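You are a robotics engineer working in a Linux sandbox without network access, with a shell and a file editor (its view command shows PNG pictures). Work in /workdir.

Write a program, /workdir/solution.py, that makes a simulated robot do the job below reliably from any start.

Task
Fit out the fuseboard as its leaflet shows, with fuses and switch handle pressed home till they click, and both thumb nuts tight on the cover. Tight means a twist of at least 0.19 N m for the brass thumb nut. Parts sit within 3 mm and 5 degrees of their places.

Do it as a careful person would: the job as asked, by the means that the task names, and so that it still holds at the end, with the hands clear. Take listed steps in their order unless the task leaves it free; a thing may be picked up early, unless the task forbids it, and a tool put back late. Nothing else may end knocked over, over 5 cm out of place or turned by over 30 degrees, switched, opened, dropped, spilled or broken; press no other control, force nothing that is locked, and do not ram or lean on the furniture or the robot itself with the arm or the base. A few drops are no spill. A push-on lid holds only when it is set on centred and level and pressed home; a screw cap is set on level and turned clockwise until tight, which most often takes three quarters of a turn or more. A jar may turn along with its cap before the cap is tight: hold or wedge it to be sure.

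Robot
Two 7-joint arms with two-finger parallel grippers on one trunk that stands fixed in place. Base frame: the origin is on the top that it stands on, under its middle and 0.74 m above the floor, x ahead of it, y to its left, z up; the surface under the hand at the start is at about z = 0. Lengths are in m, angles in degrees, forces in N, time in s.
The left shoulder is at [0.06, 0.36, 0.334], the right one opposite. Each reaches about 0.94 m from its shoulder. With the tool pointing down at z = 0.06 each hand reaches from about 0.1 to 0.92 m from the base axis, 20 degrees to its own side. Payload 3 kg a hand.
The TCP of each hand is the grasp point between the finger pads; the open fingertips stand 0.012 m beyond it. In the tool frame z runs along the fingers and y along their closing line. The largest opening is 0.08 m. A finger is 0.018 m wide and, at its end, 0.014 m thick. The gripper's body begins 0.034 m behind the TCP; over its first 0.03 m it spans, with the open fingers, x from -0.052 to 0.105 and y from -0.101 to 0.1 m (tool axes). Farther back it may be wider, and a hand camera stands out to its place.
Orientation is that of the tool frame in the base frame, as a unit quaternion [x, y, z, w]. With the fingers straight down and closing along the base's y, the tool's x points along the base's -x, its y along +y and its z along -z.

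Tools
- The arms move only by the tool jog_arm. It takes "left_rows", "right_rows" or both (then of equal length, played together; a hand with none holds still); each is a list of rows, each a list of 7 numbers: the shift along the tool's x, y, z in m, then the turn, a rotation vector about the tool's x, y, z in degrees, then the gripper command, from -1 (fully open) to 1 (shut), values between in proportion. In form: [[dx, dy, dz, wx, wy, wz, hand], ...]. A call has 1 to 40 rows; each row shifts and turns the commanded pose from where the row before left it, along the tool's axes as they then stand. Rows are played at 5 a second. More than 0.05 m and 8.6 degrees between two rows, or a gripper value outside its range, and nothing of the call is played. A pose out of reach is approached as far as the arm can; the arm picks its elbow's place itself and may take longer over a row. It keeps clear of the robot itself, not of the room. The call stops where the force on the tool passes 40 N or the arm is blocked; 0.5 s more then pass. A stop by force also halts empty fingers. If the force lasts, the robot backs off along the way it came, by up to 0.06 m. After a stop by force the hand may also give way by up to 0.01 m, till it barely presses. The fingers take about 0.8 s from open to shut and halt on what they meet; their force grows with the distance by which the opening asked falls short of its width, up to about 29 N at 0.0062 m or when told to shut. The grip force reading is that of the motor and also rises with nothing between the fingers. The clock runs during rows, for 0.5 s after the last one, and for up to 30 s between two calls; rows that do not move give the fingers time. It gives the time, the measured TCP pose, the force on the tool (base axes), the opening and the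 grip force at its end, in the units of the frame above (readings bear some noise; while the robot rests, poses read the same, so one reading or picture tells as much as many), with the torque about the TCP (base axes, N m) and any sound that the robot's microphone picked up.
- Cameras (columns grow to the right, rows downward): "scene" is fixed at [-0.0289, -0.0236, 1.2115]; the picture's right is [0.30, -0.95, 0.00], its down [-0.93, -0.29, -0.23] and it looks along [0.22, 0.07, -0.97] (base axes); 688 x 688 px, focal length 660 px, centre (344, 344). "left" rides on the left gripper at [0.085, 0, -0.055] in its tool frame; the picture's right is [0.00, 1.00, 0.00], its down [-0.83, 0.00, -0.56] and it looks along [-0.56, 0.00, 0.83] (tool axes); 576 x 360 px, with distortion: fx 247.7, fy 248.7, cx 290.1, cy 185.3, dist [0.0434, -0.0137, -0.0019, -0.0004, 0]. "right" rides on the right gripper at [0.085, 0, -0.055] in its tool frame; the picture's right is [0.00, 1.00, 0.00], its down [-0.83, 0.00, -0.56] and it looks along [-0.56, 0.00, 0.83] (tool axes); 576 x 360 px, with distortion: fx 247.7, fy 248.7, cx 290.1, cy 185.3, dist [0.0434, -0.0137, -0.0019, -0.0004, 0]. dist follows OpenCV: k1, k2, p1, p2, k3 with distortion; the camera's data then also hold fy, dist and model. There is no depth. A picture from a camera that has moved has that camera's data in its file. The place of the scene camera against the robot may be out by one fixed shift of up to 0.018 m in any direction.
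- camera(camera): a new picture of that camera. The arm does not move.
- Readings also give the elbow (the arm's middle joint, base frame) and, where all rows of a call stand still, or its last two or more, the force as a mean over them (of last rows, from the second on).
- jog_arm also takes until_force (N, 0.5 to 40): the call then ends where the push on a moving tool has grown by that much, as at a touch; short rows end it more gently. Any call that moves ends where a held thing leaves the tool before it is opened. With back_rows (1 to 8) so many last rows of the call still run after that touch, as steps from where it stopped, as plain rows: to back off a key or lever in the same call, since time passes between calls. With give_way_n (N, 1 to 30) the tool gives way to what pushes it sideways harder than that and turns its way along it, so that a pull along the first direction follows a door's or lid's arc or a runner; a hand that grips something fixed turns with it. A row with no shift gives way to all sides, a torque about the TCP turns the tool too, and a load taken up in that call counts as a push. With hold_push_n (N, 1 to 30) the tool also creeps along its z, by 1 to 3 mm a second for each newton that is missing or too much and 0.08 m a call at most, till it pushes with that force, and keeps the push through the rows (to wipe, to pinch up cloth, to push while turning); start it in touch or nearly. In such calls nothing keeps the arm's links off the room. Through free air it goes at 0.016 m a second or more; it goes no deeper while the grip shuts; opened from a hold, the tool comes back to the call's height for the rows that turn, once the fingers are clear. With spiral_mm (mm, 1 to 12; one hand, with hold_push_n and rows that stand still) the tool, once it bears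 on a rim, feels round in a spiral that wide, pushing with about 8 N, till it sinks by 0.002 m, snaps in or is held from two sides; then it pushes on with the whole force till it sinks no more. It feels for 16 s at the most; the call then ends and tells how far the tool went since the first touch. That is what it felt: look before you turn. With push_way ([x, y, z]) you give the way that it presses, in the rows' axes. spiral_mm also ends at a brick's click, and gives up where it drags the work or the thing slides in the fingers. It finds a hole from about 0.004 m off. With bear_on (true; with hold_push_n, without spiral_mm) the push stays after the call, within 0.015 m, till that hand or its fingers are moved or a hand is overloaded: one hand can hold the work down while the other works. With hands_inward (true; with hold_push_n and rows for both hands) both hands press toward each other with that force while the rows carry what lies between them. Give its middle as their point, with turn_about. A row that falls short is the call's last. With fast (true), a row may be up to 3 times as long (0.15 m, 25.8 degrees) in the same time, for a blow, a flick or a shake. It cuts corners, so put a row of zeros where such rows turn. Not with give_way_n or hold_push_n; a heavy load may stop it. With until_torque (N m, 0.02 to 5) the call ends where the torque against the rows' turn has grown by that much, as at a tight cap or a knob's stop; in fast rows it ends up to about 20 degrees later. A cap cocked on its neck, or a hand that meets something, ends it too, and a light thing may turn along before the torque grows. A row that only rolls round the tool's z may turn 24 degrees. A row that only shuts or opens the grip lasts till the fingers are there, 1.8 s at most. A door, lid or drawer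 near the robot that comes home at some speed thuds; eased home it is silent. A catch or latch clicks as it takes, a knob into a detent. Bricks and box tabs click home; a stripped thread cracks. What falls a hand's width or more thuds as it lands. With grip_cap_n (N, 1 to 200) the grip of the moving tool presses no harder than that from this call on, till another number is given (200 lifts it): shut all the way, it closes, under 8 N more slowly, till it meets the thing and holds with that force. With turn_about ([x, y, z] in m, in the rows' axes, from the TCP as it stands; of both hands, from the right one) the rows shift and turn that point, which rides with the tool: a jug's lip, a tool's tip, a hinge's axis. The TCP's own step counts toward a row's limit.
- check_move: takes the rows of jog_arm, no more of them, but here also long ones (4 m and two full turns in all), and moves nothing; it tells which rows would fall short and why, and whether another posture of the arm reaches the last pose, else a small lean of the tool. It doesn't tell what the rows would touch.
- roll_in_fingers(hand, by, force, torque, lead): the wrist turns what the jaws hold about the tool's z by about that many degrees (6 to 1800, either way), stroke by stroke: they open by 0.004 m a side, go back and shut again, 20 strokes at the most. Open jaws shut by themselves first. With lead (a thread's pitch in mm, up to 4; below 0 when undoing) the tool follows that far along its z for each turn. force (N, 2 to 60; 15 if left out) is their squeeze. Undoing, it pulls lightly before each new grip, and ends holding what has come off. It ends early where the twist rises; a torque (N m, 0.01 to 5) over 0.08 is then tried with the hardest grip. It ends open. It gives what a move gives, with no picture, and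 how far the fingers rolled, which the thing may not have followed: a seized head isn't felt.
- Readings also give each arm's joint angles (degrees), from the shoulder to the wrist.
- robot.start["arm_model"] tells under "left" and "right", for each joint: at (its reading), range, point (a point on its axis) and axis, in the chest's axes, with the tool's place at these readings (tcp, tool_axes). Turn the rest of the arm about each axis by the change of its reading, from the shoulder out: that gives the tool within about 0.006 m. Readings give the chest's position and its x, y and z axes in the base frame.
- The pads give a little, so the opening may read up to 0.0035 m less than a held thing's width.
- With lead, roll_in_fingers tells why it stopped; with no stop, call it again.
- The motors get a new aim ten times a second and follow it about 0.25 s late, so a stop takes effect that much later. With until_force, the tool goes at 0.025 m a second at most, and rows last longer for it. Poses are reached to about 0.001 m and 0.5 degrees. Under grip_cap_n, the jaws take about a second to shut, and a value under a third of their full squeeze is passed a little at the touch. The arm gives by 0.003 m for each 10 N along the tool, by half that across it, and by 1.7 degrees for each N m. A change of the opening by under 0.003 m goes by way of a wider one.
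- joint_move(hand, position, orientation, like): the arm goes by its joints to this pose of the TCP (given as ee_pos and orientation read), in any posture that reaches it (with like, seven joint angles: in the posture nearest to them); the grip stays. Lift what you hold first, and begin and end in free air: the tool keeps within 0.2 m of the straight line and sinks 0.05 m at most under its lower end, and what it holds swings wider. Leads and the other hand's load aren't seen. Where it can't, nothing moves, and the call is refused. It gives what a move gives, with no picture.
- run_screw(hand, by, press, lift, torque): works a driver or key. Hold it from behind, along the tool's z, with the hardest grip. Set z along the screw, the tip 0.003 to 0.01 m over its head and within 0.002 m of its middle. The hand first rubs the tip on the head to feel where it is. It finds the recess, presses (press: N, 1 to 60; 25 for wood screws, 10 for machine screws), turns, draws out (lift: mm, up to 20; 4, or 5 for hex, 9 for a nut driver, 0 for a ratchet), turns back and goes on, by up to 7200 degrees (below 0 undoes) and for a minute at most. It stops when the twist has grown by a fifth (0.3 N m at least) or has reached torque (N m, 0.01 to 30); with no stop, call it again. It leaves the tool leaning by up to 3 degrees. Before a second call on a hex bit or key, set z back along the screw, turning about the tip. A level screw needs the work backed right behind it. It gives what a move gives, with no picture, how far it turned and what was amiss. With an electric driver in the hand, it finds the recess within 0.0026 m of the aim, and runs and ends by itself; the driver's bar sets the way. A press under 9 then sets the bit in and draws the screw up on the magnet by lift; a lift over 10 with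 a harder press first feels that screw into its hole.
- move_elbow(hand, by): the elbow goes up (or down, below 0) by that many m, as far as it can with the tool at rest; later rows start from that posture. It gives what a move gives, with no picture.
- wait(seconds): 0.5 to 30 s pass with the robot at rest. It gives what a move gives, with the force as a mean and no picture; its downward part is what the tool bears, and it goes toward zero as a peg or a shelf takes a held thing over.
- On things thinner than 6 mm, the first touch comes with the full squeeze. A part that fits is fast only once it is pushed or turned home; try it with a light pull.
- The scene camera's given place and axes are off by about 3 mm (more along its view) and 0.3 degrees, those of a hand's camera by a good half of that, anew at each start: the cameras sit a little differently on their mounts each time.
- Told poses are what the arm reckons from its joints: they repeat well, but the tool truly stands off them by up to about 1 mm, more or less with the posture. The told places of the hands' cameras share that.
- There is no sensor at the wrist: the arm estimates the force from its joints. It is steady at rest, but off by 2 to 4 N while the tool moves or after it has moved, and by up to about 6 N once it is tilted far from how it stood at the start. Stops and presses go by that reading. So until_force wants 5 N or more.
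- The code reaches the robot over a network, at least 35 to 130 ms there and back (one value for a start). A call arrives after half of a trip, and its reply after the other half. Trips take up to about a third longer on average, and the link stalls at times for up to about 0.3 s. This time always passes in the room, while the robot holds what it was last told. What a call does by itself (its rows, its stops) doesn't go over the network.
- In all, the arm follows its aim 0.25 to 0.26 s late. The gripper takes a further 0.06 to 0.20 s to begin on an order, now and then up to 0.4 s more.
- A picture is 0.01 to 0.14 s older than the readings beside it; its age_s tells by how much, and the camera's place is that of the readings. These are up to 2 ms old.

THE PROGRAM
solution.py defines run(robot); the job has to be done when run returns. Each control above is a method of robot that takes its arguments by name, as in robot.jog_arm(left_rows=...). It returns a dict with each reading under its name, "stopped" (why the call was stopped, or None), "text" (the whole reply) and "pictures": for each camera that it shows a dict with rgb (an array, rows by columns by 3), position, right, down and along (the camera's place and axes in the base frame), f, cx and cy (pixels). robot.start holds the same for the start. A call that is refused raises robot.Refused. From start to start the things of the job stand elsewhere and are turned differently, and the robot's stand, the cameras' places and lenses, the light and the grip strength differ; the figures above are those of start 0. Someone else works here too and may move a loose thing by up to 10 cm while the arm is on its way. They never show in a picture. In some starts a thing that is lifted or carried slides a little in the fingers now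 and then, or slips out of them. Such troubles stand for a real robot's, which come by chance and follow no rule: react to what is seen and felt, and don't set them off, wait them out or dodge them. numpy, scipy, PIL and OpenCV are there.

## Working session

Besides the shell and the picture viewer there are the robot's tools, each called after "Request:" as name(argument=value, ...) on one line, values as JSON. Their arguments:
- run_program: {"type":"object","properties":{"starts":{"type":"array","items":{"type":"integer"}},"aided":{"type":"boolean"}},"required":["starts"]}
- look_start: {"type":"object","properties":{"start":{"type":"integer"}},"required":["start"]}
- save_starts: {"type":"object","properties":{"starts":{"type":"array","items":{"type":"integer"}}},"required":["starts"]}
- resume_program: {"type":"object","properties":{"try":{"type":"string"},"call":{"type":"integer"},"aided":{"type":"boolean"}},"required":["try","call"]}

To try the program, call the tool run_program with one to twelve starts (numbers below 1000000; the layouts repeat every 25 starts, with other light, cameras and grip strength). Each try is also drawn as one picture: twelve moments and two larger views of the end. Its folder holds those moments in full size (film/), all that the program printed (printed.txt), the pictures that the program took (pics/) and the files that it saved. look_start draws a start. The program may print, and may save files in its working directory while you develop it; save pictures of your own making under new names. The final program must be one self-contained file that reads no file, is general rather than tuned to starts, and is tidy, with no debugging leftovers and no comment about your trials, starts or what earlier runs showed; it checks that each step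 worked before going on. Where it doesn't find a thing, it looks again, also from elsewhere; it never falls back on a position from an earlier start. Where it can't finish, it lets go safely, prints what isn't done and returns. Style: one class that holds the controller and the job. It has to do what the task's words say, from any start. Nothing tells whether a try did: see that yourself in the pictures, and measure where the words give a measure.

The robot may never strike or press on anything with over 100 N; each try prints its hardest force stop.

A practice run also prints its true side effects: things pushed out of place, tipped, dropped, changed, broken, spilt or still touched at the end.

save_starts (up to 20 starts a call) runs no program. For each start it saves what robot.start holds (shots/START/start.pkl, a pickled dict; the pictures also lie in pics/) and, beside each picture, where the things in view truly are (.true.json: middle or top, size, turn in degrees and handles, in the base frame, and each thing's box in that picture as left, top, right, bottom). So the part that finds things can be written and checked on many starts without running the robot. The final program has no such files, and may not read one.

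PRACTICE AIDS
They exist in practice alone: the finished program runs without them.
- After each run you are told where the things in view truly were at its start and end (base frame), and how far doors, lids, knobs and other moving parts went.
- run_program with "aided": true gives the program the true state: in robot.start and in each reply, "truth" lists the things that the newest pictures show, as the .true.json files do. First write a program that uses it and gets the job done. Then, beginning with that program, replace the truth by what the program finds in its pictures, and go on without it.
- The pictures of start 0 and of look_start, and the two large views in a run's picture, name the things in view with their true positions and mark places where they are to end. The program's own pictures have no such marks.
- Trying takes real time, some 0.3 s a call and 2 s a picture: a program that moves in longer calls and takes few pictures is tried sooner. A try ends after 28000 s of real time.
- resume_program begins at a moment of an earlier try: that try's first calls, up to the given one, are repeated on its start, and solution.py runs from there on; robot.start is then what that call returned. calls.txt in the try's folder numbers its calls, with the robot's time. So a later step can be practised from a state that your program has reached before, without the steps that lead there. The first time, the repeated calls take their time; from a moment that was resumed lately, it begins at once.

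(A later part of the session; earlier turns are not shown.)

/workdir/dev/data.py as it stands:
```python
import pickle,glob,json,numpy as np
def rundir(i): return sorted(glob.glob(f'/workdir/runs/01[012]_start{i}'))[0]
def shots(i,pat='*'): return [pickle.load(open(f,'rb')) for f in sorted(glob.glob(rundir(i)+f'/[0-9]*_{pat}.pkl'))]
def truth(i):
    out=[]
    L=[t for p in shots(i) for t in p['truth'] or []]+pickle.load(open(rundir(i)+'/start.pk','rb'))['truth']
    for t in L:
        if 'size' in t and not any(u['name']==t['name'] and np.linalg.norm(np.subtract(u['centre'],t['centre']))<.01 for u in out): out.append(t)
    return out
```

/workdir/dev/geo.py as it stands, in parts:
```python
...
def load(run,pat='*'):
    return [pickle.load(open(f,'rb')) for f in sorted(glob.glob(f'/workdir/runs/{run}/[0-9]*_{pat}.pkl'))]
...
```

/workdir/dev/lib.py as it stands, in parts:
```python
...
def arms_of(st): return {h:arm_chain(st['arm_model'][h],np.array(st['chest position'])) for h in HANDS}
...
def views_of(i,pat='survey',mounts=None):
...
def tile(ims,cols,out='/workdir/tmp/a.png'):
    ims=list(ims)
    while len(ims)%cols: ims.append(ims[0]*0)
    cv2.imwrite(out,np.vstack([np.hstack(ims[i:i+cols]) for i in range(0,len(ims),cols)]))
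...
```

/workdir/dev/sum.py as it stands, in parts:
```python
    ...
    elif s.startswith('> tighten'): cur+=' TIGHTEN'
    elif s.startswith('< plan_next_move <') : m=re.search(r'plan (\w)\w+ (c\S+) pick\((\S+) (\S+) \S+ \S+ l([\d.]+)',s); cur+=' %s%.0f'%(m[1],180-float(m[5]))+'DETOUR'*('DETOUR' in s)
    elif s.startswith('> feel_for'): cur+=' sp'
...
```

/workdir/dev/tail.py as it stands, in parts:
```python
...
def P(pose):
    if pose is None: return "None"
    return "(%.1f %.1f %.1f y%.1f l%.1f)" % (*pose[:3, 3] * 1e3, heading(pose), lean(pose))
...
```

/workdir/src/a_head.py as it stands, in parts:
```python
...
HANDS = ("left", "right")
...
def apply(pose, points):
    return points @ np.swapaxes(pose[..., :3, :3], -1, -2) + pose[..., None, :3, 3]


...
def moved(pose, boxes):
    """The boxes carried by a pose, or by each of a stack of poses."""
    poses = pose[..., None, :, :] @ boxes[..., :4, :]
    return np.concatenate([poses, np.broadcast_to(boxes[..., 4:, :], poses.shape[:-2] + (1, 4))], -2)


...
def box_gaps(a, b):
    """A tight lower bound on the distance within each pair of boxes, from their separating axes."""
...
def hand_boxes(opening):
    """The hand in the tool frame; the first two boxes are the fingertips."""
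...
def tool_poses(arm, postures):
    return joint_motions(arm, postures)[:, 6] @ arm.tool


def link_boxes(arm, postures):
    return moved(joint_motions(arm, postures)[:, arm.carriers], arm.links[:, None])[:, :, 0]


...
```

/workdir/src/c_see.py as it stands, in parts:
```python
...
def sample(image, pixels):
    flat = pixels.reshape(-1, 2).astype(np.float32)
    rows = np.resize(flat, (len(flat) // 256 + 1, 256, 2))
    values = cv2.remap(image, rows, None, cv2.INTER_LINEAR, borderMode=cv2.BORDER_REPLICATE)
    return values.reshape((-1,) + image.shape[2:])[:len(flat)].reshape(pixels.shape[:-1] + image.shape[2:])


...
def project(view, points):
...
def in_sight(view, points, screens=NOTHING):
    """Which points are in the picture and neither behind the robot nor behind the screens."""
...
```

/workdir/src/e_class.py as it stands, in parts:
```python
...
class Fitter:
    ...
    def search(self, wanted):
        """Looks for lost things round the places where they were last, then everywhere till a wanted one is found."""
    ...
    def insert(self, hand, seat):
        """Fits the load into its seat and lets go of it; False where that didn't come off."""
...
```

```bash
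cd /workdir && python dev/sum.py 027_start42 264 445 200 | grep  "plan_next\|obs <green carr\|STOP\|HEARD\|measure_load\|uf8" | sed 's/< plan_next_move //; s/< measure_load <ns> //' | cut -c1-175
```

```text
<plan leftDETOUR c3.8 pick(193.7 482.2 39.2 y-153.5 l140.0) hold(-23.4 0.0 31.5 y90.0 l140.0) open 28.8 to(425.0 -200.0 0.0 y-30.0 l0.0)> 2.4s
obs <green carrier (191.7 481.6 -0.0 y116.6 l0.0) 0.80> moved 0.4 0.1
obs <green carrier (191.6 481.1 -0.1 y116.5 l0.0) 0.74> moved 0.5 0.1
#277 t430 joint l   (403.1 -237.4 184.9 y60.1 l139.8) F [-0.6 -1.7 0.7] Tz -0.04 w12.2 g0 [74 53 -9 61 -24 92 -48] off2 HEARD thud
 hold (-35.0 -0.1 14.9 y90.1 l124.0) score -0.01 TRUE err [ 80.1 126.4 144.6] yaw 149.0 tilt 97 z [0.001 0.049]
#280 t431 l 5  (402.9 -237.3 184.4 y60.1 l139.8) F [0.9 -0.8 0.3] Tz 0.12 w0.0 g31 STOP stopped in row 1 (left hand): the held thing left the tool; the commanded pose is now t
obs <green carrier (310.0 -349.8 13.7 y-6.0 l97.0) 0.66>  NEW
<plan leftDETOUR c2.2 pick(278.0 -346.4 19.1 y-6.0 l180.0) hold(32.2 -0.0 5.4 y0.0 l83.0) open 51.7 to(417.6 -217.2 13.7 y24.0 l97.0)> 4.4s
obs <green carrier (309.6 -349.0 13.7 y-5.8 l97.0) 0.62> moved 0.8 0.2
obs <green carrier (310.0 -348.9 13.5 y-5.7 l97.0) 0.63> moved 0.5 0.1
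 hold (31.3 0.1 5.4 y0.9 l82.9) score 0.42 TRUE err [-0.  -0.3 -0.5] yaw 24.0 tilt 97 z [0.163 0.191]
 hold (31.3 0.1 5.4 y0.9 l82.9) score 0.56 TRUE err [-0.2  0.2 -0.3] yaw 24.0 tilt 97 z [0.027 0.055]
#308 t480 l 11 uf8 (388.7 -229.8 19.0 y24.0 l179.8) F [-0.6 -0.8 1.3] Tz 0.11 w40.2 g41
obs <green carrier (417.1 -218.0 13.7 y24.0 l97.0) 0.69> moved 1.0 0.1
<plan leftDETOUR c7.1 pick(383.3 -233.1 19.4 y-156.0 l147.0) hold(-27.9 0.0 24.9 y-0.0 l116.0) open 51.7 to(475.0 -175.0 0.0 y30.0 l0.0)>
obs <green carrier (416.6 -217.1 13.7 y23.8 l97.0) 0.75> moved 1.1 0.2
obs <green carrier (417.0 -216.8 13.5 y23.9 l97.0) 0.76> moved 0.5 0.1
#325 t504 joint l   (363.3 -236.3 178.4 y156.6 l169.6) F [-0.1 -1.6 2.2] Tz 0.27 w0.0 g26 [79 28 -16 106 1 38 41] off96 STOP stopped (left hand): the held thing left the tool;
obs <green carrier (286.3 -258.1 13.7 y-19.3 l97.0) 0.57>  NEW
<plan leftDETOUR c2.2 pick(256.0 -247.5 19.1 y-19.3 l180.0) hold(32.2 0.0 5.4 y0.0 l83.0) open 51.7 to(418.9 -221.4 13.7 y10.7 l97.0)> 4.9s
obs <green carrier (285.8 -257.8 13.7 y-19.0 l97.0) 0.68> moved 0.6 0.3
obs <green carrier (286.2 -257.7 13.7 y-19.3 l97.0) 0.64> moved 0.3 0.2
 hold (32.0 0.0 5.0 y-1.1 l82.9) score 0.61 TRUE err [ 0.3 -0.4 -0.7] yaw 10.0 tilt 97 z [0.164 0.192]
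 hold (31.1 -0.1 31.2 y-179.1 l98.9) score 0.30 TRUE err [-2.2 -0.4  9.1] yaw 19.0 tilt 96 z [-0.002 0.026]
#351 t550 l 6 uf8 (386.9 -227.3 49.0 y10.8 l179.7) F [-0.9 -2.8 0.9] Tz 0.06 w0.0 g31 STOP stopped in row 1 (left hand): the held thing left the tool; the commanded pose is no
obs <green carrier (427.0 -222.3 13.7 y4.1 l97.0) 0.60>  NEW
<plan leftDETOUR c6.8 pick(386.1 -225.2 19.3 y4.1 l128.0) hold(20.8 0.0 35.8 y-180.0 l135.0) open 51.7 to(475.0 -175.0 0.0 y-150.0 l0.0)> 1.1s
obs <green carrier (426.9 -221.4 13.7 y5.2 l97.0) 0.69> moved 0.9 1.0
obs <green carrier (427.1 -220.9 13.6 y6.0 l97.0) 0.71> moved 0.5 0.8
 hold (22.4 0.1 35.1 y179.7 l131.0) score 0.18 TRUE err [-0.3 -0.7 -0.4] yaw -150.0 tilt 0 z [0.145 0.184]
 hold (20.8 0.3 35.8 y179.6 l127.0) score 0.40 TRUE err [-2.5 -2.3  0.7] yaw -150.0 tilt 4 z [0.03 0.071]
#379 t598 l 11 uf8 (488.8 -167.7 45.2 y29.6 l127.8) F [-2.6 -1.0 0.8] Tz 0.12 w40.0 g41 STOP stopped in row 11 (left hand): the force on the tool changed by as much as was ask
obs <green carrier None 0.00>   LOST
obs <green carrier (495.9 -164.3 13.7 y-149.4 l97.0) 0.54>  NEW
<plan leftDETOUR c2.2 pick(523.6 -147.9 19.1 y30.6 l180.0) hold(-32.2 0.0 5.4 y-180.0 l83.0) open 51.7 to(408.4 -209.8 13.7 y-149.4 l97.0)> 5.2s
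obs <green carrier (495.9 -163.8 13.7 y-150.0 l97.0) 0.73> moved 0.5 0.6
obs <green carrier (495.2 -163.6 14.0 y-150.0 l97.0) 0.57> moved 0.8 0.0
 hold (-31.8 -0.1 5.6 y179.3 l83.2) score 0.89 TRUE err [ 0.5 -0.1 -0.6] yaw 32.0 tilt 97 z [0.164 0.192]
 hold (-31.8 -0.1 5.6 y179.3 l83.2) score 0.91 TRUE err [-0.2  0.1  0.8] yaw 31.0 tilt 97 z [0.027 0.055]
#413 t654 l 11 uf8 (436.2 -193.9 19.2 y30.7 l179.8) F [1.1 0.1 3.7] Tz 0.12 w40.2 g40
obs <green carrier (407.7 -210.3 13.8 y-149.7 l97.0) 0.74> moved 0.9 0.3
<plan leftDETOUR c6.3 pick(440.7 -191.0 18.6 y30.3 l147.0) hold(-29.4 0.0 24.9 y-0.0 l116.0) open 51.7 to(475.0 -150.0 0.0 y30.0 l0.0)>
obs <green carrier (408.4 -210.6 13.8 y-149.0 l97.0) 0.63> moved 0.8 0.6
obs <green carrier (408.4 -210.1 14.0 y-149.4 l97.0) 0.79> moved 0.5 0.3
 hold (-28.7 0.2 24.7 y-0.4 l116.1) score 0.72 TRUE err [0.4 0.3 0.3] yaw -150.0 tilt 1 z [0.147 0.187]
 hold (-28.7 0.2 24.7 y-0.4 l116.1) score 0.70 TRUE err [-0.  -0.2  1.8] yaw -150.0 tilt 1 z [0.029 0.068]
#436 t679 l 11 uf8 (466.9 -154.5 37.7 y29.8 l115.9) F [1.2 -1.4 3.9] Tz 0.35 w40.0 g41
obs <green carrier (475.3 -149.7 0.0 y30.0 l0.0) 0.82> moved 0.5 0.0
<plan left c0.7 pick(475.3 -149.7 36.9 y30.0 l180.0) hold(0.0 0.0 36.9 y-0.0 l180.0) open 51.7 to(324.2 124.4 63.7 y82.6 l0.0)>
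obs <green carrier (475.0 -150.3 0.1 y30.4 l0.0) 0.70> moved 0.7 0.4
```

```bash
cd /workdir && export OMP_NUM_THREADS=1 OPENBLAS_NUM_THREADS=1 && cat > tmp/t14.py <<'EOF'
import sys; sys.path.insert(0,'dev')
from lib import *
arms=arms_of(pickle.load(open('shots/13/start.pkl','rb'))); a=arms['left']
q=np.radians([[2,35,0,88,3,98,4]]); B=np.concatenate([link_boxes(a,q)[0],moved(tool_poses(a,q)[0],hand_boxes(.018))])
for j,b in enumerate(B):
    c=apply(b[:4],np.array(list(product((-1,1),repeat=3)))*b[4,:3]); k=c[:,0].argmax()
    if c[k,0]+b[4,3]>.72: print(j,c[k]+[b[4,3],0,0])
ims=[]
for i in range(25):
    V,_=views_of(i)
    g=np.mgrid[1.0:0.55:-.0025,0.9:-0.9:-.005].transpose(1,2,0); P=np.column_stack([g.reshape(-1,2),np.zeros(g.size//2)])
    best=np.full(len(P),9.); im=np.zeros((len(P),3),np.uint8)
    for v in V:
        s=in_sight(v,P); d=np.linalg.norm(P-v.told[:3,3],axis=1); s&=d<best; best[s]=d[s]; im[s]=sample(v.rgb,project(v,P[s]))
    im=im.reshape(*g.shape[:2],3)[:,:,::-1].copy()
    for x in (.7,.8,.9): im[int(round((1-x)/.0025)),::6]=(0,0,255)
    cv2.putText(im,str(i),(3,15),0,.6,(0,255,255),2); ims.append(im)
tile(ims,4)
EOF
python tmp/t14.py
```

```text
5 [0.724 0.413 0.402]
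6 [0.728 0.413 0.402]
16 [0.818 0.337 0.38 ]
17 [0.748 0.273 0.26 ]
```

View /workdir/tmp/a.png

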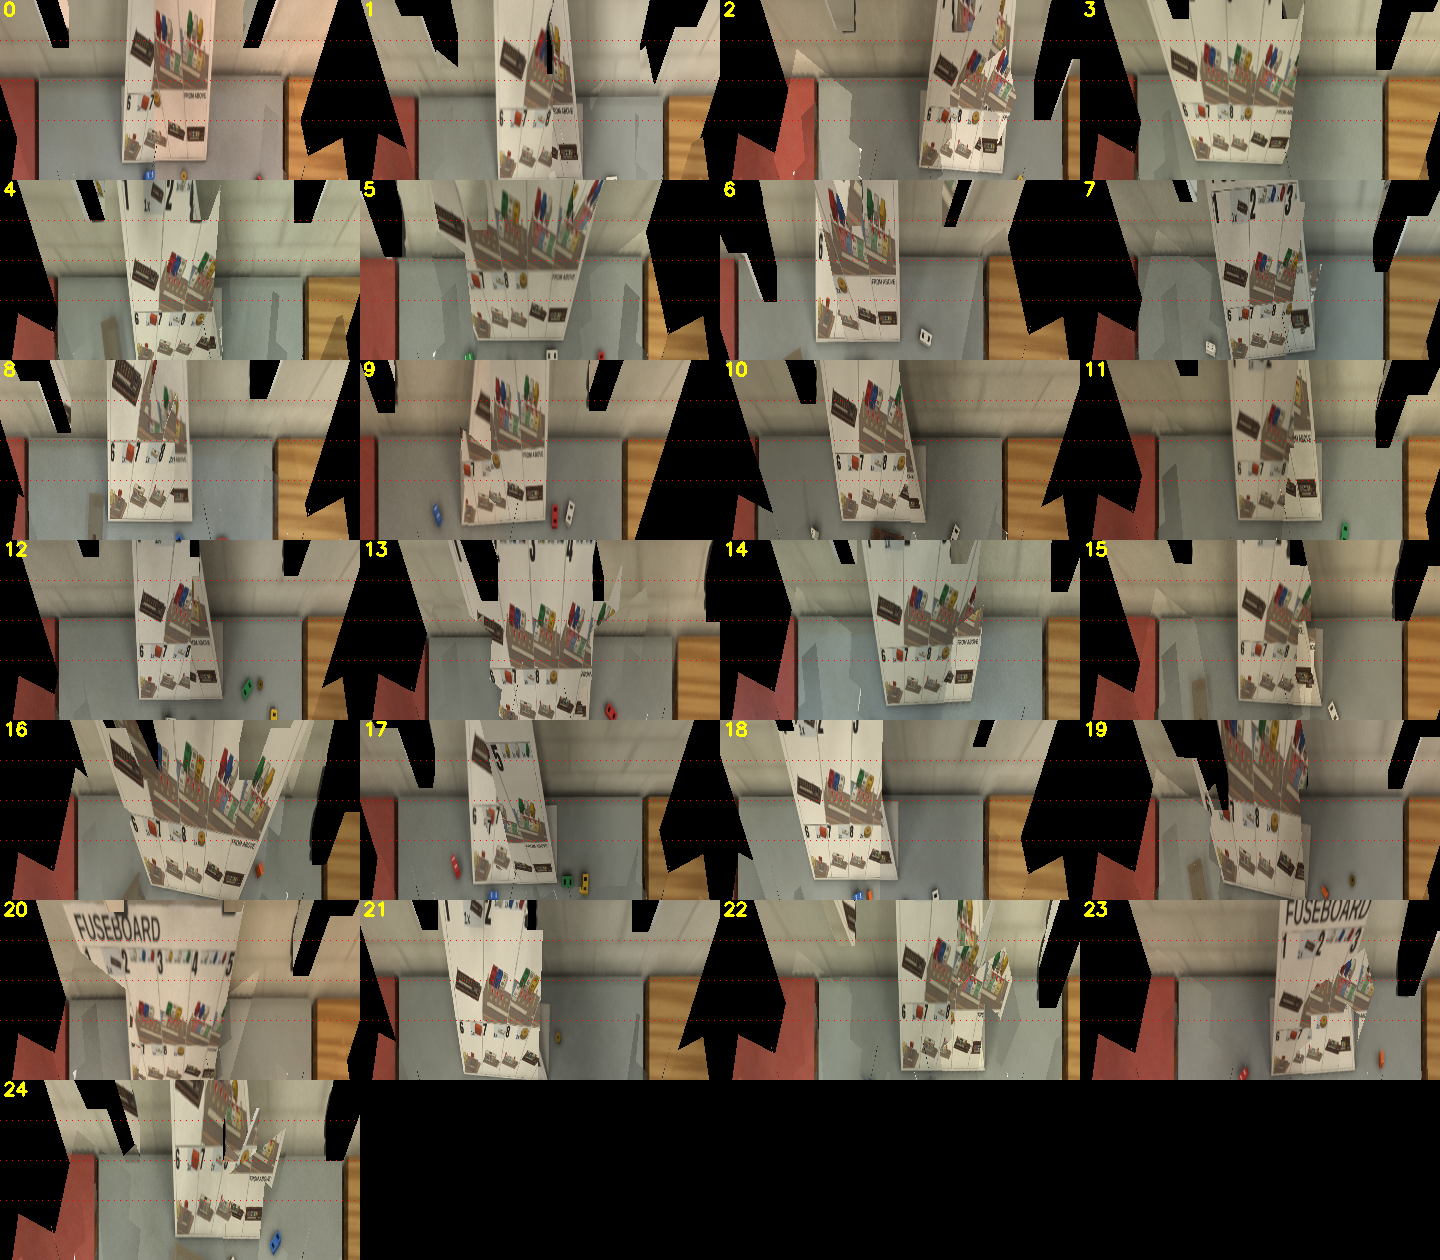

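```bash
cd /workdir && export OMP_NUM_THREADS=1 OPENBLAS_NUM_THREADS=1 && cat > tmp/t15.py <<'EOF'
import sys; sys.path.insert(0,'dev')
from lib import *
arms=arms_of(pickle.load(open('shots/13/start.pkl','rb')))
def gaps(h,q,qo,w=.04):
    o=HANDS[h=='left']; a,b=arms[h],arms[o]
    A=np.concatenate([link_boxes(a,q[None])[0],moved(tool_poses(a,q[None])[0],hand_boxes(w))]); B=np.concatenate([link_boxes(b,qo[None])[0],moved(tool_poses(b,qo[None])[0],hand_boxes(w))])
    G=np.array([[box_gaps(x[None],y[None])[0] for y in B] for x in A]); k=np.dstack(np.unravel_index(np.argsort(G.ravel())[:3],G.shape))[0]
    return ' '.join('%d-%d:%.0f'%(i,j,G[i,j]*1e3) for i,j in k)
for run in sys.argv[1:]:
    q={}; last=None
    for l in open(f'runs/{run}/log.txt'):
        m=re.search(r'#(\d+) t\d+ joint (\w).*?\[([-\d, ]+)\] off',l)
        if m:
            h={'l':'left','r':'right'}[m[2]]; q[h]=np.radians(eval('['+m[3]+']')); 
            if len(q)==2:
                g=gaps(h,q[h],q[HANDS[h=='left']])
                if int(g.split()[0].split(':')[1])<75: print(run,m[1],'ok ',m[3],g)
        m=re.search(r'REFUSED joint.*\[(.*)\]',l)
        if m and m[1]!=last and len(q)==2:
            last=m[1]; g=np.radians([float(x) for x in m[1].split()]); hh='left' if g[0]>0 else 'right'; print(run,'    REF',m[1],gaps(hh,g,q[HANDS[hh=='left']]))
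        if ' check ' in l: print(run,l.strip()[:130])
EOF
python tmp/t15.py 027_start38 027_start27 027_start29 | cut -c5-; grep -n "plan_next_move <" runs/027_start38/log.txt | tail -5 | cut -c1-150
```

```text
start38 238 ok  23, 10, 60, 136, -14, 40, -101 12-0:67 11-0:68 12-1:70
start38 316 ok  88, 7, -3, 133, 0, 40, 22 17-1:53 17-2:54 17-0:55
start38 506 ok  67, 17, 3, 119, -1, 44, -22 17-1:39 12-1:54 11-1:80
start38     REF   72.   52.    1.   62.   -6.   57. -149. 6-1:70 17-1:83 17-2:85
start38 #615 check left hand would fall short: row 1, 2, 3, 4, 5 (row 1: the arm would meet the other arm; short by 0.028 m and 0.0 degree
start38     REF   60.   60.   26.   59.  -32.   64. -133. 6-1:54 17-0:63 17-1:81
start38     REF   52.   63.   41.   59.  -45.   67. -132. 17-0:66 6-1:67 17-1:76
start38 #617 check left hand would fall short: row 1, 2 (row 1: the arm would meet the other arm; short by 0.025 m and 2.0 degrees; no cle
start38     REF  59.  59.  27.  62. -30.  62. -59. 17-0:47 6-1:51 12-0:63
start38     REF  52.  62.  41.  60. -44.  66. -95. 6-1:63 17-1:77 17-0:86
start38     REF   48.   64.   48.   60.  -51.   67. -114. 6-1:76 17-0:84 17-1:87
start38 #619 check left hand would fall short: row 2, 3, 4 (row 2: the arm would meet the other arm; short by 0.003 m and 2.0 degrees; no 
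start38     REF  57.  59.  29.  61. -30.  62. -67. 6-1:66 17-0:66 17-1:70
start38     REF  51.  63.  42.  60. -44.  66. -99. 6-1:69 17-1:87 17-0:91
start38     REF   48.   64.   49.   59.  -51.   68. -115. 6-1:78 17-0:84 17-1:84
start38 #621 check left hand would fall short: row 3, 4 (row 3: the arm would meet the other arm; short by 0.005 m and 4.0 degrees; no cle
start38 623 ok  64, 54, 12, 62, 10, 56, -69 12-0:71 11-0:72 12-1:79
start27 35 ok  36, 34, 35, 96, -23, 57, -191 12-1:71 17-1:80 11-1:88
start27 252 ok  69, 37, 4, 87, -3, 56, -79 6-1:53 5-1:53 6-2:54
start27     REF  76.  36.   1.  89.  -1.  55. -80. 17-1:27 17-0:37 17-2:37
start29 110 ok  106, 23, -31, 119, 44, 30, 116 15-0:55 15-1:61 15-2:62
start29 134 ok  52, 16, 38, 125, -15, 43, 6 17-1:33 17-2:38 17-0:39
start29 351 ok  48, 53, 28, 64, -24, 68, -94 6-1:73 5-1:77 17-1:127
start29 375 ok  62, 23, 4, 110, -2, 47, -188 12-1:74 17-1:81 11-1:95
start29     REF  66.  55.   3.  58.   1.  58. -23. 12-1:75 17-1:86 6-1:95
1178:  < plan_next_move <plan left c2.3 pick(254.9 -433.4 18.4 y-45.0 l170.0) hold(-4.6 0.0 17.9 y-45.4 l170.0) open 35.8 to(266.1 -138.7 114.3 y117.5
1193:  < plan_next_move <plan left c2.3 pick(255.1 -433.1 18.4 y-30.0 l170.0) hold(-4.6 -0.0 17.9 y-30.4 l170.0) open 35.8 to(266.1 -138.7 114.3 y117.
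1202:  < plan_next_move <plan left c2.3 pick(254.6 -433.6 18.4 y120.0 l170.0) hold(4.6 0.0 17.9 y119.6 l170.0) open 35.8 to(266.1 -138.7 114.3 y-92.5 
1212:  < plan_next_move <plan left c2.6 pick(255.1 -436.9 17.4 y105.0 l170.0) hold(7.6 0.0 16.4 y104.8 l170.0) open 35.8 to(266.1 -138.7 114.3 y-92.5 
1222:  < plan_next_move <plan left c2.7 pick(253.1 -433.2 19.0 y45.0 l160.0) hold(7.6 0.0 17.5 y46.8 l160.0) open 35.8 to(266.1 -138.7 114.3 y-62.5 l0
```

```bash
cd /workdir && wc -l src/*.py && cat src/a_head.py src/b_shapes.py
```

```text
  286 src/a_head.py
  136 src/b_shapes.py
  247 src/c_see.py
  213 src/d_find.py
  895 src/e_class.py
 1777 total
"""Fits out the fuseboard: shields, fuse carriers, switch handle, cover and thumb nuts.

The hand cameras find every thing by fitting its known shape to the edges in their pictures. Grasps and
paths are planned against boxes that stand for the things and the robot. Each part is measured in the
fingers, against the board in the same picture, just before it is seated.
Lengths are in metres, except in the tables of shapes, which are in millimetres.
"""
from itertools import product
from types import SimpleNamespace

import cv2
import numpy as np
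from scipy.spatial import ConvexHull
from scipy.spatial.transform import Rotation

MM = 0.001
HANDS = ("left", "right")


# ---------------------------------------------------------------- frames

def frame(rotation=np.eye(3), position=(0, 0, 0)):
    """A 4 x 4 pose, or a stack of them."""
    shape = np.broadcast_shapes(np.shape(rotation)[:-2], np.shape(position)[:-1])
    pose = np.zeros(shape + (4, 4))
    pose[..., :3, :3], pose[..., :3, 3], pose[..., 3, 3] = rotation, position, 1
    return pose


def shift(x=0.0, y=0.0, z=0.0):
    return frame(position=np.stack(np.broadcast_arrays(x, y, z), -1))


def turn(axis, degrees):
    vector = np.radians(degrees)[..., None] * np.eye(3)["xyz".index(axis)]
    return frame(Rotation.from_rotvec(vector).as_matrix())


def twist(six):
    """The pose for a shift and a rotation vector."""
    return frame(Rotation.from_rotvec(six[3:]).as_matrix(), six[:3])


def inverse(pose):
    back = np.swapaxes(pose[..., :3, :3], -1, -2)
    return frame(back, -(back @ pose[..., :3, 3:])[..., 0])


def apply(pose, points):
    return points @ np.swapaxes(pose[..., :3, :3], -1, -2) + pose[..., None, :3, 3]


def unit(vectors):
    return vectors / np.maximum(np.linalg.norm(vectors, axis=-1, keepdims=True), 1e-12)


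def apart(a, b):
    return np.linalg.norm(a[..., :3, 3] - b[..., :3, 3], axis=-1)


def angle(a, b):
    trace = (a[..., :3, :3] * b[..., :3, :3]).sum((-1, -2))
    return np.degrees(np.arccos(np.clip((trace - 1) / 2, -1, 1)))


def lean(pose):
    """How far the pose's z axis is from upright, in degrees."""
    return np.degrees(np.arccos(np.clip(pose[..., 2, 2], -1, 1)))


def heading(pose):
    return np.degrees(np.arctan2(pose[..., 1, 0], pose[..., 0, 0]))


def pointing_down(position, yaw, pitch=0.0):
    """A tool pose; a positive pitch raises the camera's side of the hand."""
    return frame(position=position) @ turn("z", yaw) @ turn("y", 180.0 + np.asarray(pitch))


def between(a, b, fractions):
    """Poses on the straight way from one pose to another."""
    swing = Rotation.from_matrix(b[:3, :3] @ a[:3, :3].T).as_rotvec() * fractions[:, None]
    return frame(Rotation.from_rotvec(swing).as_matrix() @ a[:3, :3], a[:3, 3] + fractions[:, None] * (b - a)[:3, 3])


def raised(pose, height):
    return shift(z=height) @ pose


def jog_rows(poses, step, command):
    """Rows that lead through the poses in straight lines, and the pose at which they end.

    The robot takes rows to 0.1 mm, so each row makes up for what the rounding of the others has left over.
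    """
    rows, reached = [], poses[0]
    for a, b in zip(poses, poses[1:]):
        count = int(max(apart(a, b) / step, angle(a, b) / 8)) + 1
        for pose in between(a, b, np.arange(1, count + 1) / count):
            move = inverse(reached) @ pose
            offset, swing = move[:3, 3].round(4), Rotation.from_matrix(move[:3, :3]).as_rotvec(degrees=True).round(1)
            rows.append([*offset.tolist(), *swing.tolist(), command])
            reached = reached @ twist(np.append(offset, np.radians(swing)))
    return rows, reached


# ---------------------------------------------------------------- collision boxes

def box(x, y, z, radius=0.0, pose=np.eye(4)):
    """A box over three ranges in mm, grown by a radius: its pose (4 rows) and its sizes (last row)."""
    ranges = np.array([x, y, z], float) * MM
    sizes = np.append(abs(ranges[:, 1] - ranges[:, 0]) / 2, radius * MM)
    return np.vstack([pose @ shift(*ranges.mean(1)), sizes])


def capsule(start, end, radius):
    along = unit(end - start)
    across = unit(np.cross(along, [0.31, 0.59, 0.17]))
    pose = frame(np.column_stack([across, np.cross(along, across), along]), start)
    return box((0, 0), (0, 0), (0, np.linalg.norm(end - start) / MM), radius, pose)


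def moved(pose, boxes):
    """The boxes carried by a pose, or by each of a stack of poses."""
    poses = pose[..., None, :, :] @ boxes[..., :4, :]
    return np.concatenate([poses, np.broadcast_to(boxes[..., 4:, :], poses.shape[:-2] + (1, 4))], -2)


def grown(boxes, by):
    """The boxes with a larger radius, or a smaller one as far as they have any."""
    boxes = boxes.copy()
    boxes[..., 4, 3] = np.maximum(boxes[..., 4, 3] + by, 0)
    return boxes


def box_gaps(a, b):
    """A tight lower bound on the distance within each pair of boxes, from their separating axes."""
    between = inverse(a[:, :4]) @ b[:, :4]
    axes, offset, size_a, size_b = between[:, :3, :3], between[:, :3, 3], a[:, 4, :3], b[:, 4, :3]
    span = abs(axes)
    faces_a = abs(offset) - size_a - np.einsum("nij,nj->ni", span, size_b)
    faces_b = abs(np.einsum("nij,ni->nj", axes, offset)) - size_b - np.einsum("nij,ni->nj", span, size_a)
    one, two = [1, 2, 0], [2, 0, 1]
    edges = (abs(offset[:, two, None] * axes[:, one] - offset[:, one, None] * axes[:, two])
             - size_a[:, one, None] * span[:, two] - size_a[:, two, None] * span[:, one]
             - size_b[:, None, one] * span[:, :, two] - size_b[:, None, two] * span[:, :, one])
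    sine = np.sqrt(np.maximum(1 - axes ** 2, 1e-9))
    gaps = np.where(sine > 0.05, edges / sine, -1).max((1, 2))
    for faces in (faces_a, faces_b):
        gaps = np.maximum(gaps, np.linalg.norm(np.maximum(faces, 0), axis=1) + np.minimum(faces.max(1), 0))
    return gaps - a[:, 4, 3] - b[:, 4, 3]


def clearance(movers, obstacles, enough=0.03):
    """For each set of boxes in a stack, its least distance from the obstacles, capped at enough."""
    flat = movers.reshape(-1, 5, 4)
    outside = abs(apply(inverse(obstacles[:, :4]), flat[:, :3, 3])) - obstacles[:, None, 4, :3]
    rough = np.linalg.norm(np.maximum(outside, 0), axis=2) - obstacles[:, 4, 3:]
    fixed, moving = np.nonzero(rough < np.linalg.norm(flat[:, 4, :3], axis=1) + flat[:, 4, 3] + enough)
    least = np.full(len(flat), float(enough))
    np.minimum.at(least, moving, box_gaps(flat[moving], obstacles[fixed]))
    return least.reshape(movers.shape[:-2]).min(-1)


CAMERA_MOUNT = shift(0.085, 0, -0.055) @ turn("y", -34.17) @ turn("z", 90.0)
NOTHING = np.zeros((0, 5, 4))
TABLE = np.array([box((-2000, 2000), (-2000, 2000), (-500, 0))])
MAST = np.array([box((0, 0), (0, 0), (-50, 40), 53), box((-120, 78), (-29, 29), (84, 108)),
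                 capsule(np.array([0, 0, 0.1]), np.array([-0.21, 0, 1.0]), 20)])


def aim_camera(point, distance, yaw, pitch):
    """The tool pose whose camera looks at a point; at a pitch of 34 degrees it looks straight down."""
    pose = pointing_down((0, 0, 0), yaw, pitch)
    return shift(*(point - (pose @ CAMERA_MOUNT @ shift(z=distance))[:3, 3])) @ pose


def hand_boxes(opening):
    """The hand in the tool frame; the first two boxes are the fingertips."""
    inner = opening / MM / 2
    tips = [box((-9, 9), (side * inner, side * (inner + 14)), (-6, 12)) for side in (1, -1)]
    fingers = [box((-10.5, 10.5), (side * inner, side * (inner + 27)), (-34, -6)) for side in (1, -1)]
    return np.array(tips + fingers + [
        box((-17, 17), (-96, 96), (-60, -39), 5), box((-22, 22), (-93, 93), (-100, -55), 9),
        box((-52, -27), (-16, 16), (-90, -44)), box((20, 90), (-8, 8), (-105, -62)),
        box((-14, 14), (-13, 13), (-26, 0), pose=CAMERA_MOUNT),
        box((0, 0), (0, 0), (-250, -140), 48), box((-45, 30), (-62, 62), (-130, -125), 20)])


# ---------------------------------------------------------------- arm kinematics

REST_POSTURE = np.radians([0, -25, 0, 140, 0, 65, -45])
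# The robot refuses to come nearer than this to an arm's base, and about half as near to the other arm.
KEEP_OFF = 0.03


def arm_chain(model, chest):
    """The joints of an arm, and capsules for its links with the joint that carries each."""
    point, axis = np.array(model["point"]) + chest, unit(np.array(model["axis"]))
    skew = np.cross(np.eye(3), axis[:, None])
    forearm = axis[4] * np.sign(axis[4] @ (point[4] - point[3]))
    foot = point[0] * [1, 1, 0]
    links = [(0, capsule(foot, point[0], 60)),
             (0, capsule(point[1] - 0.07 * axis[1], point[1] + 0.07 * axis[1], 62)),
             (1, capsule(point[1], point[2], 62)),
             (2, capsule(point[3] - 0.06 * axis[3], point[3] + 0.06 * axis[3], 62)),
             (4, capsule(point[4] - 0.36 * forearm, point[4] - 0.2 * forearm, 60)),
             (4, capsule(point[4] - 0.2 * forearm + 0.04 * axis[5], point[4] + 0.075 * axis[5], 48)),
             (4, capsule(point[4] - 0.005 * axis[5], point[4] + 0.075 * axis[5], 52))]
    base = [box((0, 0), (0, 0), (-50, 100), 72, shift(*foot)),
            box((-140, -20), (-80, 80), (0, 20), 14, shift(*foot)), box((-70, 0), (0, 0), (0, 45), 70, shift(*foot))]
    return SimpleNamespace(
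        point=point, axis=axis, skew=skew, at=np.radians(model["at"]), limits=np.radians(model["range"]),
        tool=frame(Rotation.from_matrix(np.transpose(model["tool_axes"])).as_matrix(), model["tcp"] + chest),
        carriers=[joint for joint, _ in links], links=np.array([link for _, link in links]), base=np.array(base))


def joint_motions(arm, postures):
    """How each link has moved from where the arm's model has it."""
    change = (postures - arm.at)[..., None, None]
    rotation = np.eye(3) + np.sin(change) * arm.skew + (1 - np.cos(change)) * (arm.skew @ arm.skew)
    motions = frame(rotation, arm.point - (rotation @ arm.point[..., None])[..., 0])
    for joint in range(1, 7):
        motions[:, joint] = motions[:, joint - 1] @ motions[:, joint]
    return motions


def tool_poses(arm, postures):
    return joint_motions(arm, postures)[:, 6] @ arm.tool


def link_boxes(arm, postures):
    return moved(joint_motions(arm, postures)[:, arm.carriers], arm.links[:, None])[:, :, 0]


def solve_postures(arm, targets, seeds, rounds=30):
    """Damped least squares from each seed to its target; gives the postures and which of them got there."""
    postures = seeds.copy()
    for _ in range(rounds):
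        motions = joint_motions(arm, postures)
        tools = motions[:, 6] @ arm.tool
        points = apply(motions, arm.point[:, None])[:, :, 0]
        axes = (motions[..., :3, :3] @ arm.axis[..., None])[..., 0]
        swing = targets[..., :3, :3] @ tools[:, :3, :3].transpose(0, 2, 1)
        sine = (swing - swing.transpose(0, 2, 1))[:, [2, 0, 1], [1, 2, 0]]
        error = np.hstack([targets[..., :3, 3] - tools[:, :3, 3],
                           0.3 * unit(sine) * np.radians(angle(targets, tools))[:, None]])
        size = np.linalg.norm(error, axis=1)
        rates = np.concatenate([np.cross(axes, tools[:, None, :3, 3] - points), 0.3 * axes], 2)
        room = np.minimum(postures - arm.limits[:, 0], arm.limits[:, 1] - postures)
        weighted = rates * np.clip(room / 0.3, 0.02, 1)[..., None]
        damping = (2e-6 + 0.05 * size ** 2)[:, None, None] * np.eye(6)
        step = (weighted @ np.linalg.solve(rates.transpose(0, 2, 1) @ weighted + damping, error[..., None]))[..., 0]
        step /= np.maximum(1, abs(step).max(1, keepdims=True) / 0.5)
        postures = np.clip(postures + step, arm.limits[:, 0] + 0.035, arm.limits[:, 1] - 0.035)
    return postures, size < 0.0005


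def seed_postures(arm, target):
    """Postures that face the target, with the elbow and the wrist swung various ways."""
    offset = target[:3, 3] - arm.point[0]
    facing = np.arctan2(offset[1], offset[0]) * arm.axis[0, 2]
    seeds = np.radians([[-swing, 5, swing, 150, roll, 30, -45] for swing in (0, -40, 40, -80, 80)
                        for roll in ((0, -130, 130) if abs(swing) < 50 else (0,))])
    seeds[:, 0] += facing
    spins = np.radians(np.arange(-195, 110, 30))
    spun = np.repeat(seeds[:, None], len(spins), 1)
    spun[..., 6] = spins
    misfit = angle(tool_poses(arm, spun.reshape(-1, 7)), target).reshape(len(seeds), -1)
    return spun[np.arange(len(seeds)), misfit.argmin(1)]


def awkwardness(arm, postures):
    """Grows away from the rest posture, near a joint's end and near a straight wrist."""
    room = np.minimum(postures - arm.limits[:, 0], arm.limits[:, 1] - postures)
    return ((postures - REST_POSTURE) ** 2 @ [0.02, 0.1, 0.3, 0.02, 0.25, 0.05, 0.05]
            + (np.maximum(1 - room / 0.2, 0) ** 2).sum(-1) * 2 + 3 * np.exp(-(postures[..., 5] / 0.25) ** 2))


def own_clearance(arm, postures, hand):
    """How far the hand and the wrist stay from the rest of their own arm, and from the room kept round its base."""
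    links = link_boxes(arm, postures)
    outer = np.concatenate([moved(tool_poses(arm, postures), hand), links[:, 5:]], 1)
    pairs = np.array(list(product(range(4, outer.shape[1]), (1, 2))) + [(5, 4), (5, 5), (8, 4), (8, 5)])
    gaps = box_gaps(outer[:, pairs[:, 0]].reshape(-1, 5, 4), links[:, pairs[:, 1]].reshape(-1, 5, 4))
    fixed = np.concatenate([grown(arm.base, KEEP_OFF), grown(arm.links[:1], KEEP_OFF / 2)])
    return np.minimum(gaps.reshape(len(postures), -1).min(1) + 5 * MM, clearance(outer, fixed))


# ---------------------------------------------------------------- shapes

def rim(half_x, half_y, corner, z, at=(0, 0)):
    """A level rectangle with rounded corners, or a circle, as a ring of points."""
    steps = 1 if corner == 0 else 3 if corner < 3 else 7
    arcs = np.radians(np.arange(4)[:, None] * 90 + np.linspace(0, 90, steps))
    centres = np.array([[1, 1], [-1, 1], [-1, -1], [1, -1]]) * [half_x - corner, half_y - corner] + at
    points = (centres[:, None] + corner * np.stack([np.cos(arcs), np.sin(arcs)], -1)).reshape(-1, 2)
    return np.column_stack([points, np.full(len(points), z)]) * MM


def solid(half_x, half_y, z, at=(0, 0), corner=0.0, bevel=(0.0, 0.0), painted=True, pose=np.eye(4)):
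    """An upright block or cylinder, bevelled below and above; painted if it has the thing's own colour."""
    rings = [rim(half_x - inset * size, half_y - inset * size, max(corner - inset * size, 0.1 * (corner > 0)),
                 end + inward * rise * size, at)
             for end, inward, size in zip(z, (1, -1), bevel) for inset, rise in ((0, 1), (0.29, 0.29), (1, 0))]
    bounds = box((at[0] - half_x, at[0] + half_x), (at[1] - half_y, at[1] + half_y), z, pose=pose)
    return SimpleNamespace(points=apply(pose, np.unique(np.vstack(rings).round(8), axis=0)), box=bounds,
                           painted=painted)


def grips_on(block, turns, boxes, spare):
    """The ways to pinch a block: a frame whose y is the closing line, half sizes in mm, and what juts out there."""
    for turned in turns:
        pose, half = block[:4] @ turned, block[4, abs(turned[:3, :3]).argmax(0)]
        local = moved(inverse(pose), boxes)
        reach = abs(local[:, 1, 3]) + (abs(local[:, 1, :3]) * local[:, 4, :3]).sum(1)
        jutting = (reach > half[1] + 0.2 * MM) & (abs(boxes - block).max((1, 2)) > 0)
        yield SimpleNamespace(pose=pose, half=half / MM, jutting=jutting, spare=spare)


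def make_shape(solids, marks=(), step=2.5, rests=(np.eye(4),), tilts=(), spin=180, spare_grips=()):
    """Points along the edges of the solids and round the marks (holes, labels) on their level faces.

    rests are the ways it can lie on a table; let go of at one of the tilts, it tips over onto one of those.
    spin is the turn that brings it onto itself when upright.
    It is held by the sides of its first solid; spare_grips are blocks and turns that serve only to shift it.
    """
    edges = []
    for owner, part in enumerate(solids):
        hull = ConvexHull(part.points)
        for face, corner in product(range(len(hull.simplices)), range(3)):
            other = hull.neighbors[face, corner]
            normals = hull.equations[[face, other], :3]
            if other > face and normals[0] @ normals[1] < 0.9995:
                ends = part.points[np.delete(hull.simplices[face], corner)]
                edges.append((ends, normals, normals.sum(0), owner, part.painted, False))
    for ring, facing in marks:
        for ends in zip(ring, np.roll(ring, 1, 0)):
            edges.append((np.array(ends), [[0, 0, facing]] * 2, ring.mean(0) - np.mean(ends, 0), -1, True, True))
    samples = []
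    for (start, end), *rest in edges:
        length = np.linalg.norm(end - start) / MM
        count = max(1, round(length / step)) * (length > 0.8)
        samples += [(start + (end - start) * (k + 0.5) / count, unit(end - start), length / count * MM, *rest)
                    for k in range(count)]
    points, tangents, lengths, normals, outward, owners, painted, marked = map(np.array, zip(*samples))
    corners, boxes = np.vstack([part.points for part in solids]), np.array([part.box for part in solids])
    grips = list(grips_on(boxes[0], SIDES if spin else turn("z", np.arange(0.0, 360, 15)), boxes, False))
    grips += [grip for block, turns in spare_grips for grip in grips_on(block, turns, boxes, True)]
    rests, tilts = ([shift(z=-apply(way, corners)[:, 2].min()) @ way for way in ways] for ways in (rests, tilts))
    return SimpleNamespace(
        points=points, tangents=tangents, lengths=lengths, normals=normals, outward=outward, owners=owners,
        painted=painted, marked=marked, sharp=marked | ((normals[:, 0] * normals[:, 1]).sum(1) < 0.6),
        boxes=boxes, coloured=np.array([part.painted for part in solids]), corners=corners, spin=spin, grips=grips,
        centre=(corners.min(0) + corners.max(0)) / 2, size=np.ptp(corners, axis=0), rests=rests, tilts=tilts)


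WAYS = np.arange(6) * 32.0 - 110
DOTS = np.array([(x - 9.5, -48.1, 59.55) for x in WAYS])
STUDS = (-140.0, 80.0)
ON_SIDE, ON_END, UPSIDE_DOWN = turn("y", 90.0), turn("x", 90.0), turn("y", 180.0)
SIDES, TOP_AND_FOOT = turn("z", np.arange(0.0, 360, 90)), turn("x", np.array([90.0, -90.0]))
SHAPES = {
    "shield": make_shape(
        [solid(13.55, 26.1, (0, 16), corner=2.1)],
        [(rim(7.1, 4.8, 0, z, (0, y)), facing) for y in (-14, 14) for z, facing in ((16, 1), (0, -1))],
        rests=[np.eye(4), ON_SIDE, ON_END], spare_grips=[(box((-13.5, 13.5), (-26, 26), (0, 16)), TOP_AND_FOOT)]),
    "carrier": make_shape(
        [solid(8.9, 20.35, (20, 38.8), corner=1.8, bevel=(0, 1.3)),
         solid(11.55, 22, (11, 20), corner=1.8, bevel=(1.7, 1.7))]
        + [solid(3.5, 1.2, (0, 11), (0, y), painted=False) for y in (-14, 14)],
        rests=[np.eye(4), turn("y", 97.0), turn("x", 95.0), UPSIDE_DOWN],
        spare_grips=[(box((-11.55, 11.55), (-22, 22), (11, 20)), SIDES),
                     (box((-8.9, 8.9), (-20, 20), (11, 38.8)), TOP_AND_FOOT)]),
    "handle": make_shape(
        [solid(14.2, 8, (0, 23.1), corner=1.0, bevel=(0, 2.0))], [(rim(5.3, 4.15, 0, 0), -1)],
        rests=[np.eye(4), ON_SIDE, ON_END, UPSIDE_DOWN],
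        spare_grips=[(box((-14, 14), (-8, 8), (0, 23.1)), TOP_AND_FOOT)]),
    "nut": make_shape(
        [solid(12.4, 12.4, (4, 14), corner=12.4), solid(7, 7, (0, 4), corner=7)],
        [(rim(3.3, 3.3, 3.3, z), facing) for z, facing in ((14, 1), (0, -1))],
        rests=[np.eye(4), ON_SIDE, UPSIDE_DOWN], tilts=[turn("y", 40.0), turn("y", 105.0)], spin=0,
        spare_grips=[(box((-12.4, 12.4), (-12.4, 12.4), (4, 14)), turn("z", np.arange(7.5, 360, 15)))]),
    "cover": make_shape(
        [solid(29, 5.8, (50, 65), corner=1.5), solid(122.2, 30.5, (0, 50), painted=False)], step=5),
    "board": make_shape(
        [solid(180, 75, (0, 23), bevel=(0, 3)), solid(165, 52.6, (23, 58.5), (0, -2.4), bevel=(0, 4.5)),
         solid(21.3, 25.5, (58.5, 71), (130.2, 0.7)), solid(4, 3, (71, 80.8), (130, 0))]
        + [solid(r, r, z, (x, 0), corner=r) for x in STUDS for r, z in ((5.7, (58.5, 106.4)), (3, (106.4, 119)))]
        + [solid(6.43, 4.18, (58.5, 70.8), (x, y)) for x in WAYS for y in (-14, 14)],
        [(rim(96.15, 10.1, 0, 59.55, (-30, -43.5)), 1), (rim(23.2, 5.75, 0, 59.55, (130.1, -42)), 1)]
        + [(rim(4.4, 4.4, 4.4, z, (x, y)), 1) for x, y, z in DOTS], step=4),
    "rest": make_shape([solid(125, 30, (0, 8))] + [solid(125, half, (8, 19), (0, y))
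                                                   for half, y in ((6.2, -23.8), (10.4, 0), (6.2, 23.8))], step=6),
    "leaflet": make_shape([solid(210, 2, (0, 297), (0, 2), pose=shift(y=-0.0965) @ turn("x", -27.0)),
                           solid(210, 2, (0, 271), (0, -2), pose=shift(y=0.0965) @ turn("x", 12.5)),
                           solid(209, 66, (0, 70), (0, 12)), solid(209, 38, (70, 150), (0, 22))], step=10)}

# Large things seen from above, as patches: paint, height, x range, y range, weight.
PATCHES = {
    "board": [("brown", 58, (-160, 160), (-30, 48), 1), ("white", 59, (-124, 64), (-51, -36), 1),
              ("white", 59, (110, 150), (-46, -38), 0.3), ("white", 59, (-160, 160), (-28, 48), -0.7),
              ("brown", 23, (-180, 180), (-75, 75), 2), ("brown", 23, (-215, 215), (-110, 110), -2)],
    "cover": [("smoky", 50, (-120, 120), (-28, 28), 3), ("smoky", 50, (-145, 145), (-55, 55), -3),
              ("brown", 65, (-28, 28), (-5, 5), 0.8), ("brown", 65, (-120, 120), (-28, 28), -0.8)],
    "rest": [("wood", 19, (-122, 122), (-29, 29), 1.5), ("wood", 19, (-122, 122), (-7, 7), 0.8),
             ("wood", 19, (-122, 122), (-17, -11), -0.4), ("wood", 19, (-122, 122), (11, 17), -0.4),
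             ("table", 0, (-160, 160), (-70, 70), 2), ("table", 0, (-125, 125), (-30, 30), -1)],
    "leaflet": [("paper", 10, (-205, 205), (-96, -86), 0.7), ("paper", 75, (-205, 205), (-65, -50), 0.7),
                ("brown", 135, (-110, 205), (-36, -20), 1), ("table", 0, (-205, 205), (-125, -101), 1)]
    + [("table", 0, xs, (-100, -60), 0.4) for xs in ((-250, -215), (215, 250))]}

# Hue and its half width in degrees, saturation and brightness, all with the table as neutral grey of 1.
PAINTS = {
    "red": (1, 9, (0.42, 2), (0.4, 9)), "orange": (18, 8, (0.52, 2), (0.55, 9)),
    "yellow": (44, 9, (0.48, 2), (0.55, 9)), "brass": (42, 16, (0.3, 2), (0.3, 9)),
    "green": (137, 35, (0.22, 2), (0.25, 9)), "blue": (220, 30, (0.28, 2), (0.3, 9)),
    "white": (0, 360, (-1, 0.22), (1.25, 9)), "brown": (12, 18, (0.12, 0.62), (0.1, 0.8)),
    "smoky": (36, 16, (0.12, 0.38), (0.5, 1.25)), "wood": (30, 7, (0.32, 0.6), (0.9, 9)),
    "paper": (25, 35, (0.055, 0.25), (0.7, 9)), "table": (0, 360, (-1, 0.07), (0.5, 9))}
LEVELS = {"board": (23, 58.5, 71), "rest": (8, 19), "cover": (50,)}
FAINT_MATCH, GOOD_MATCH, SURE_MATCH = 0.24, 0.42, 0.58
LEAST_SWEEP = {"board": 1.2, "cover": 1.1, "rest": 1.9, "leaflet": 2.4}
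```

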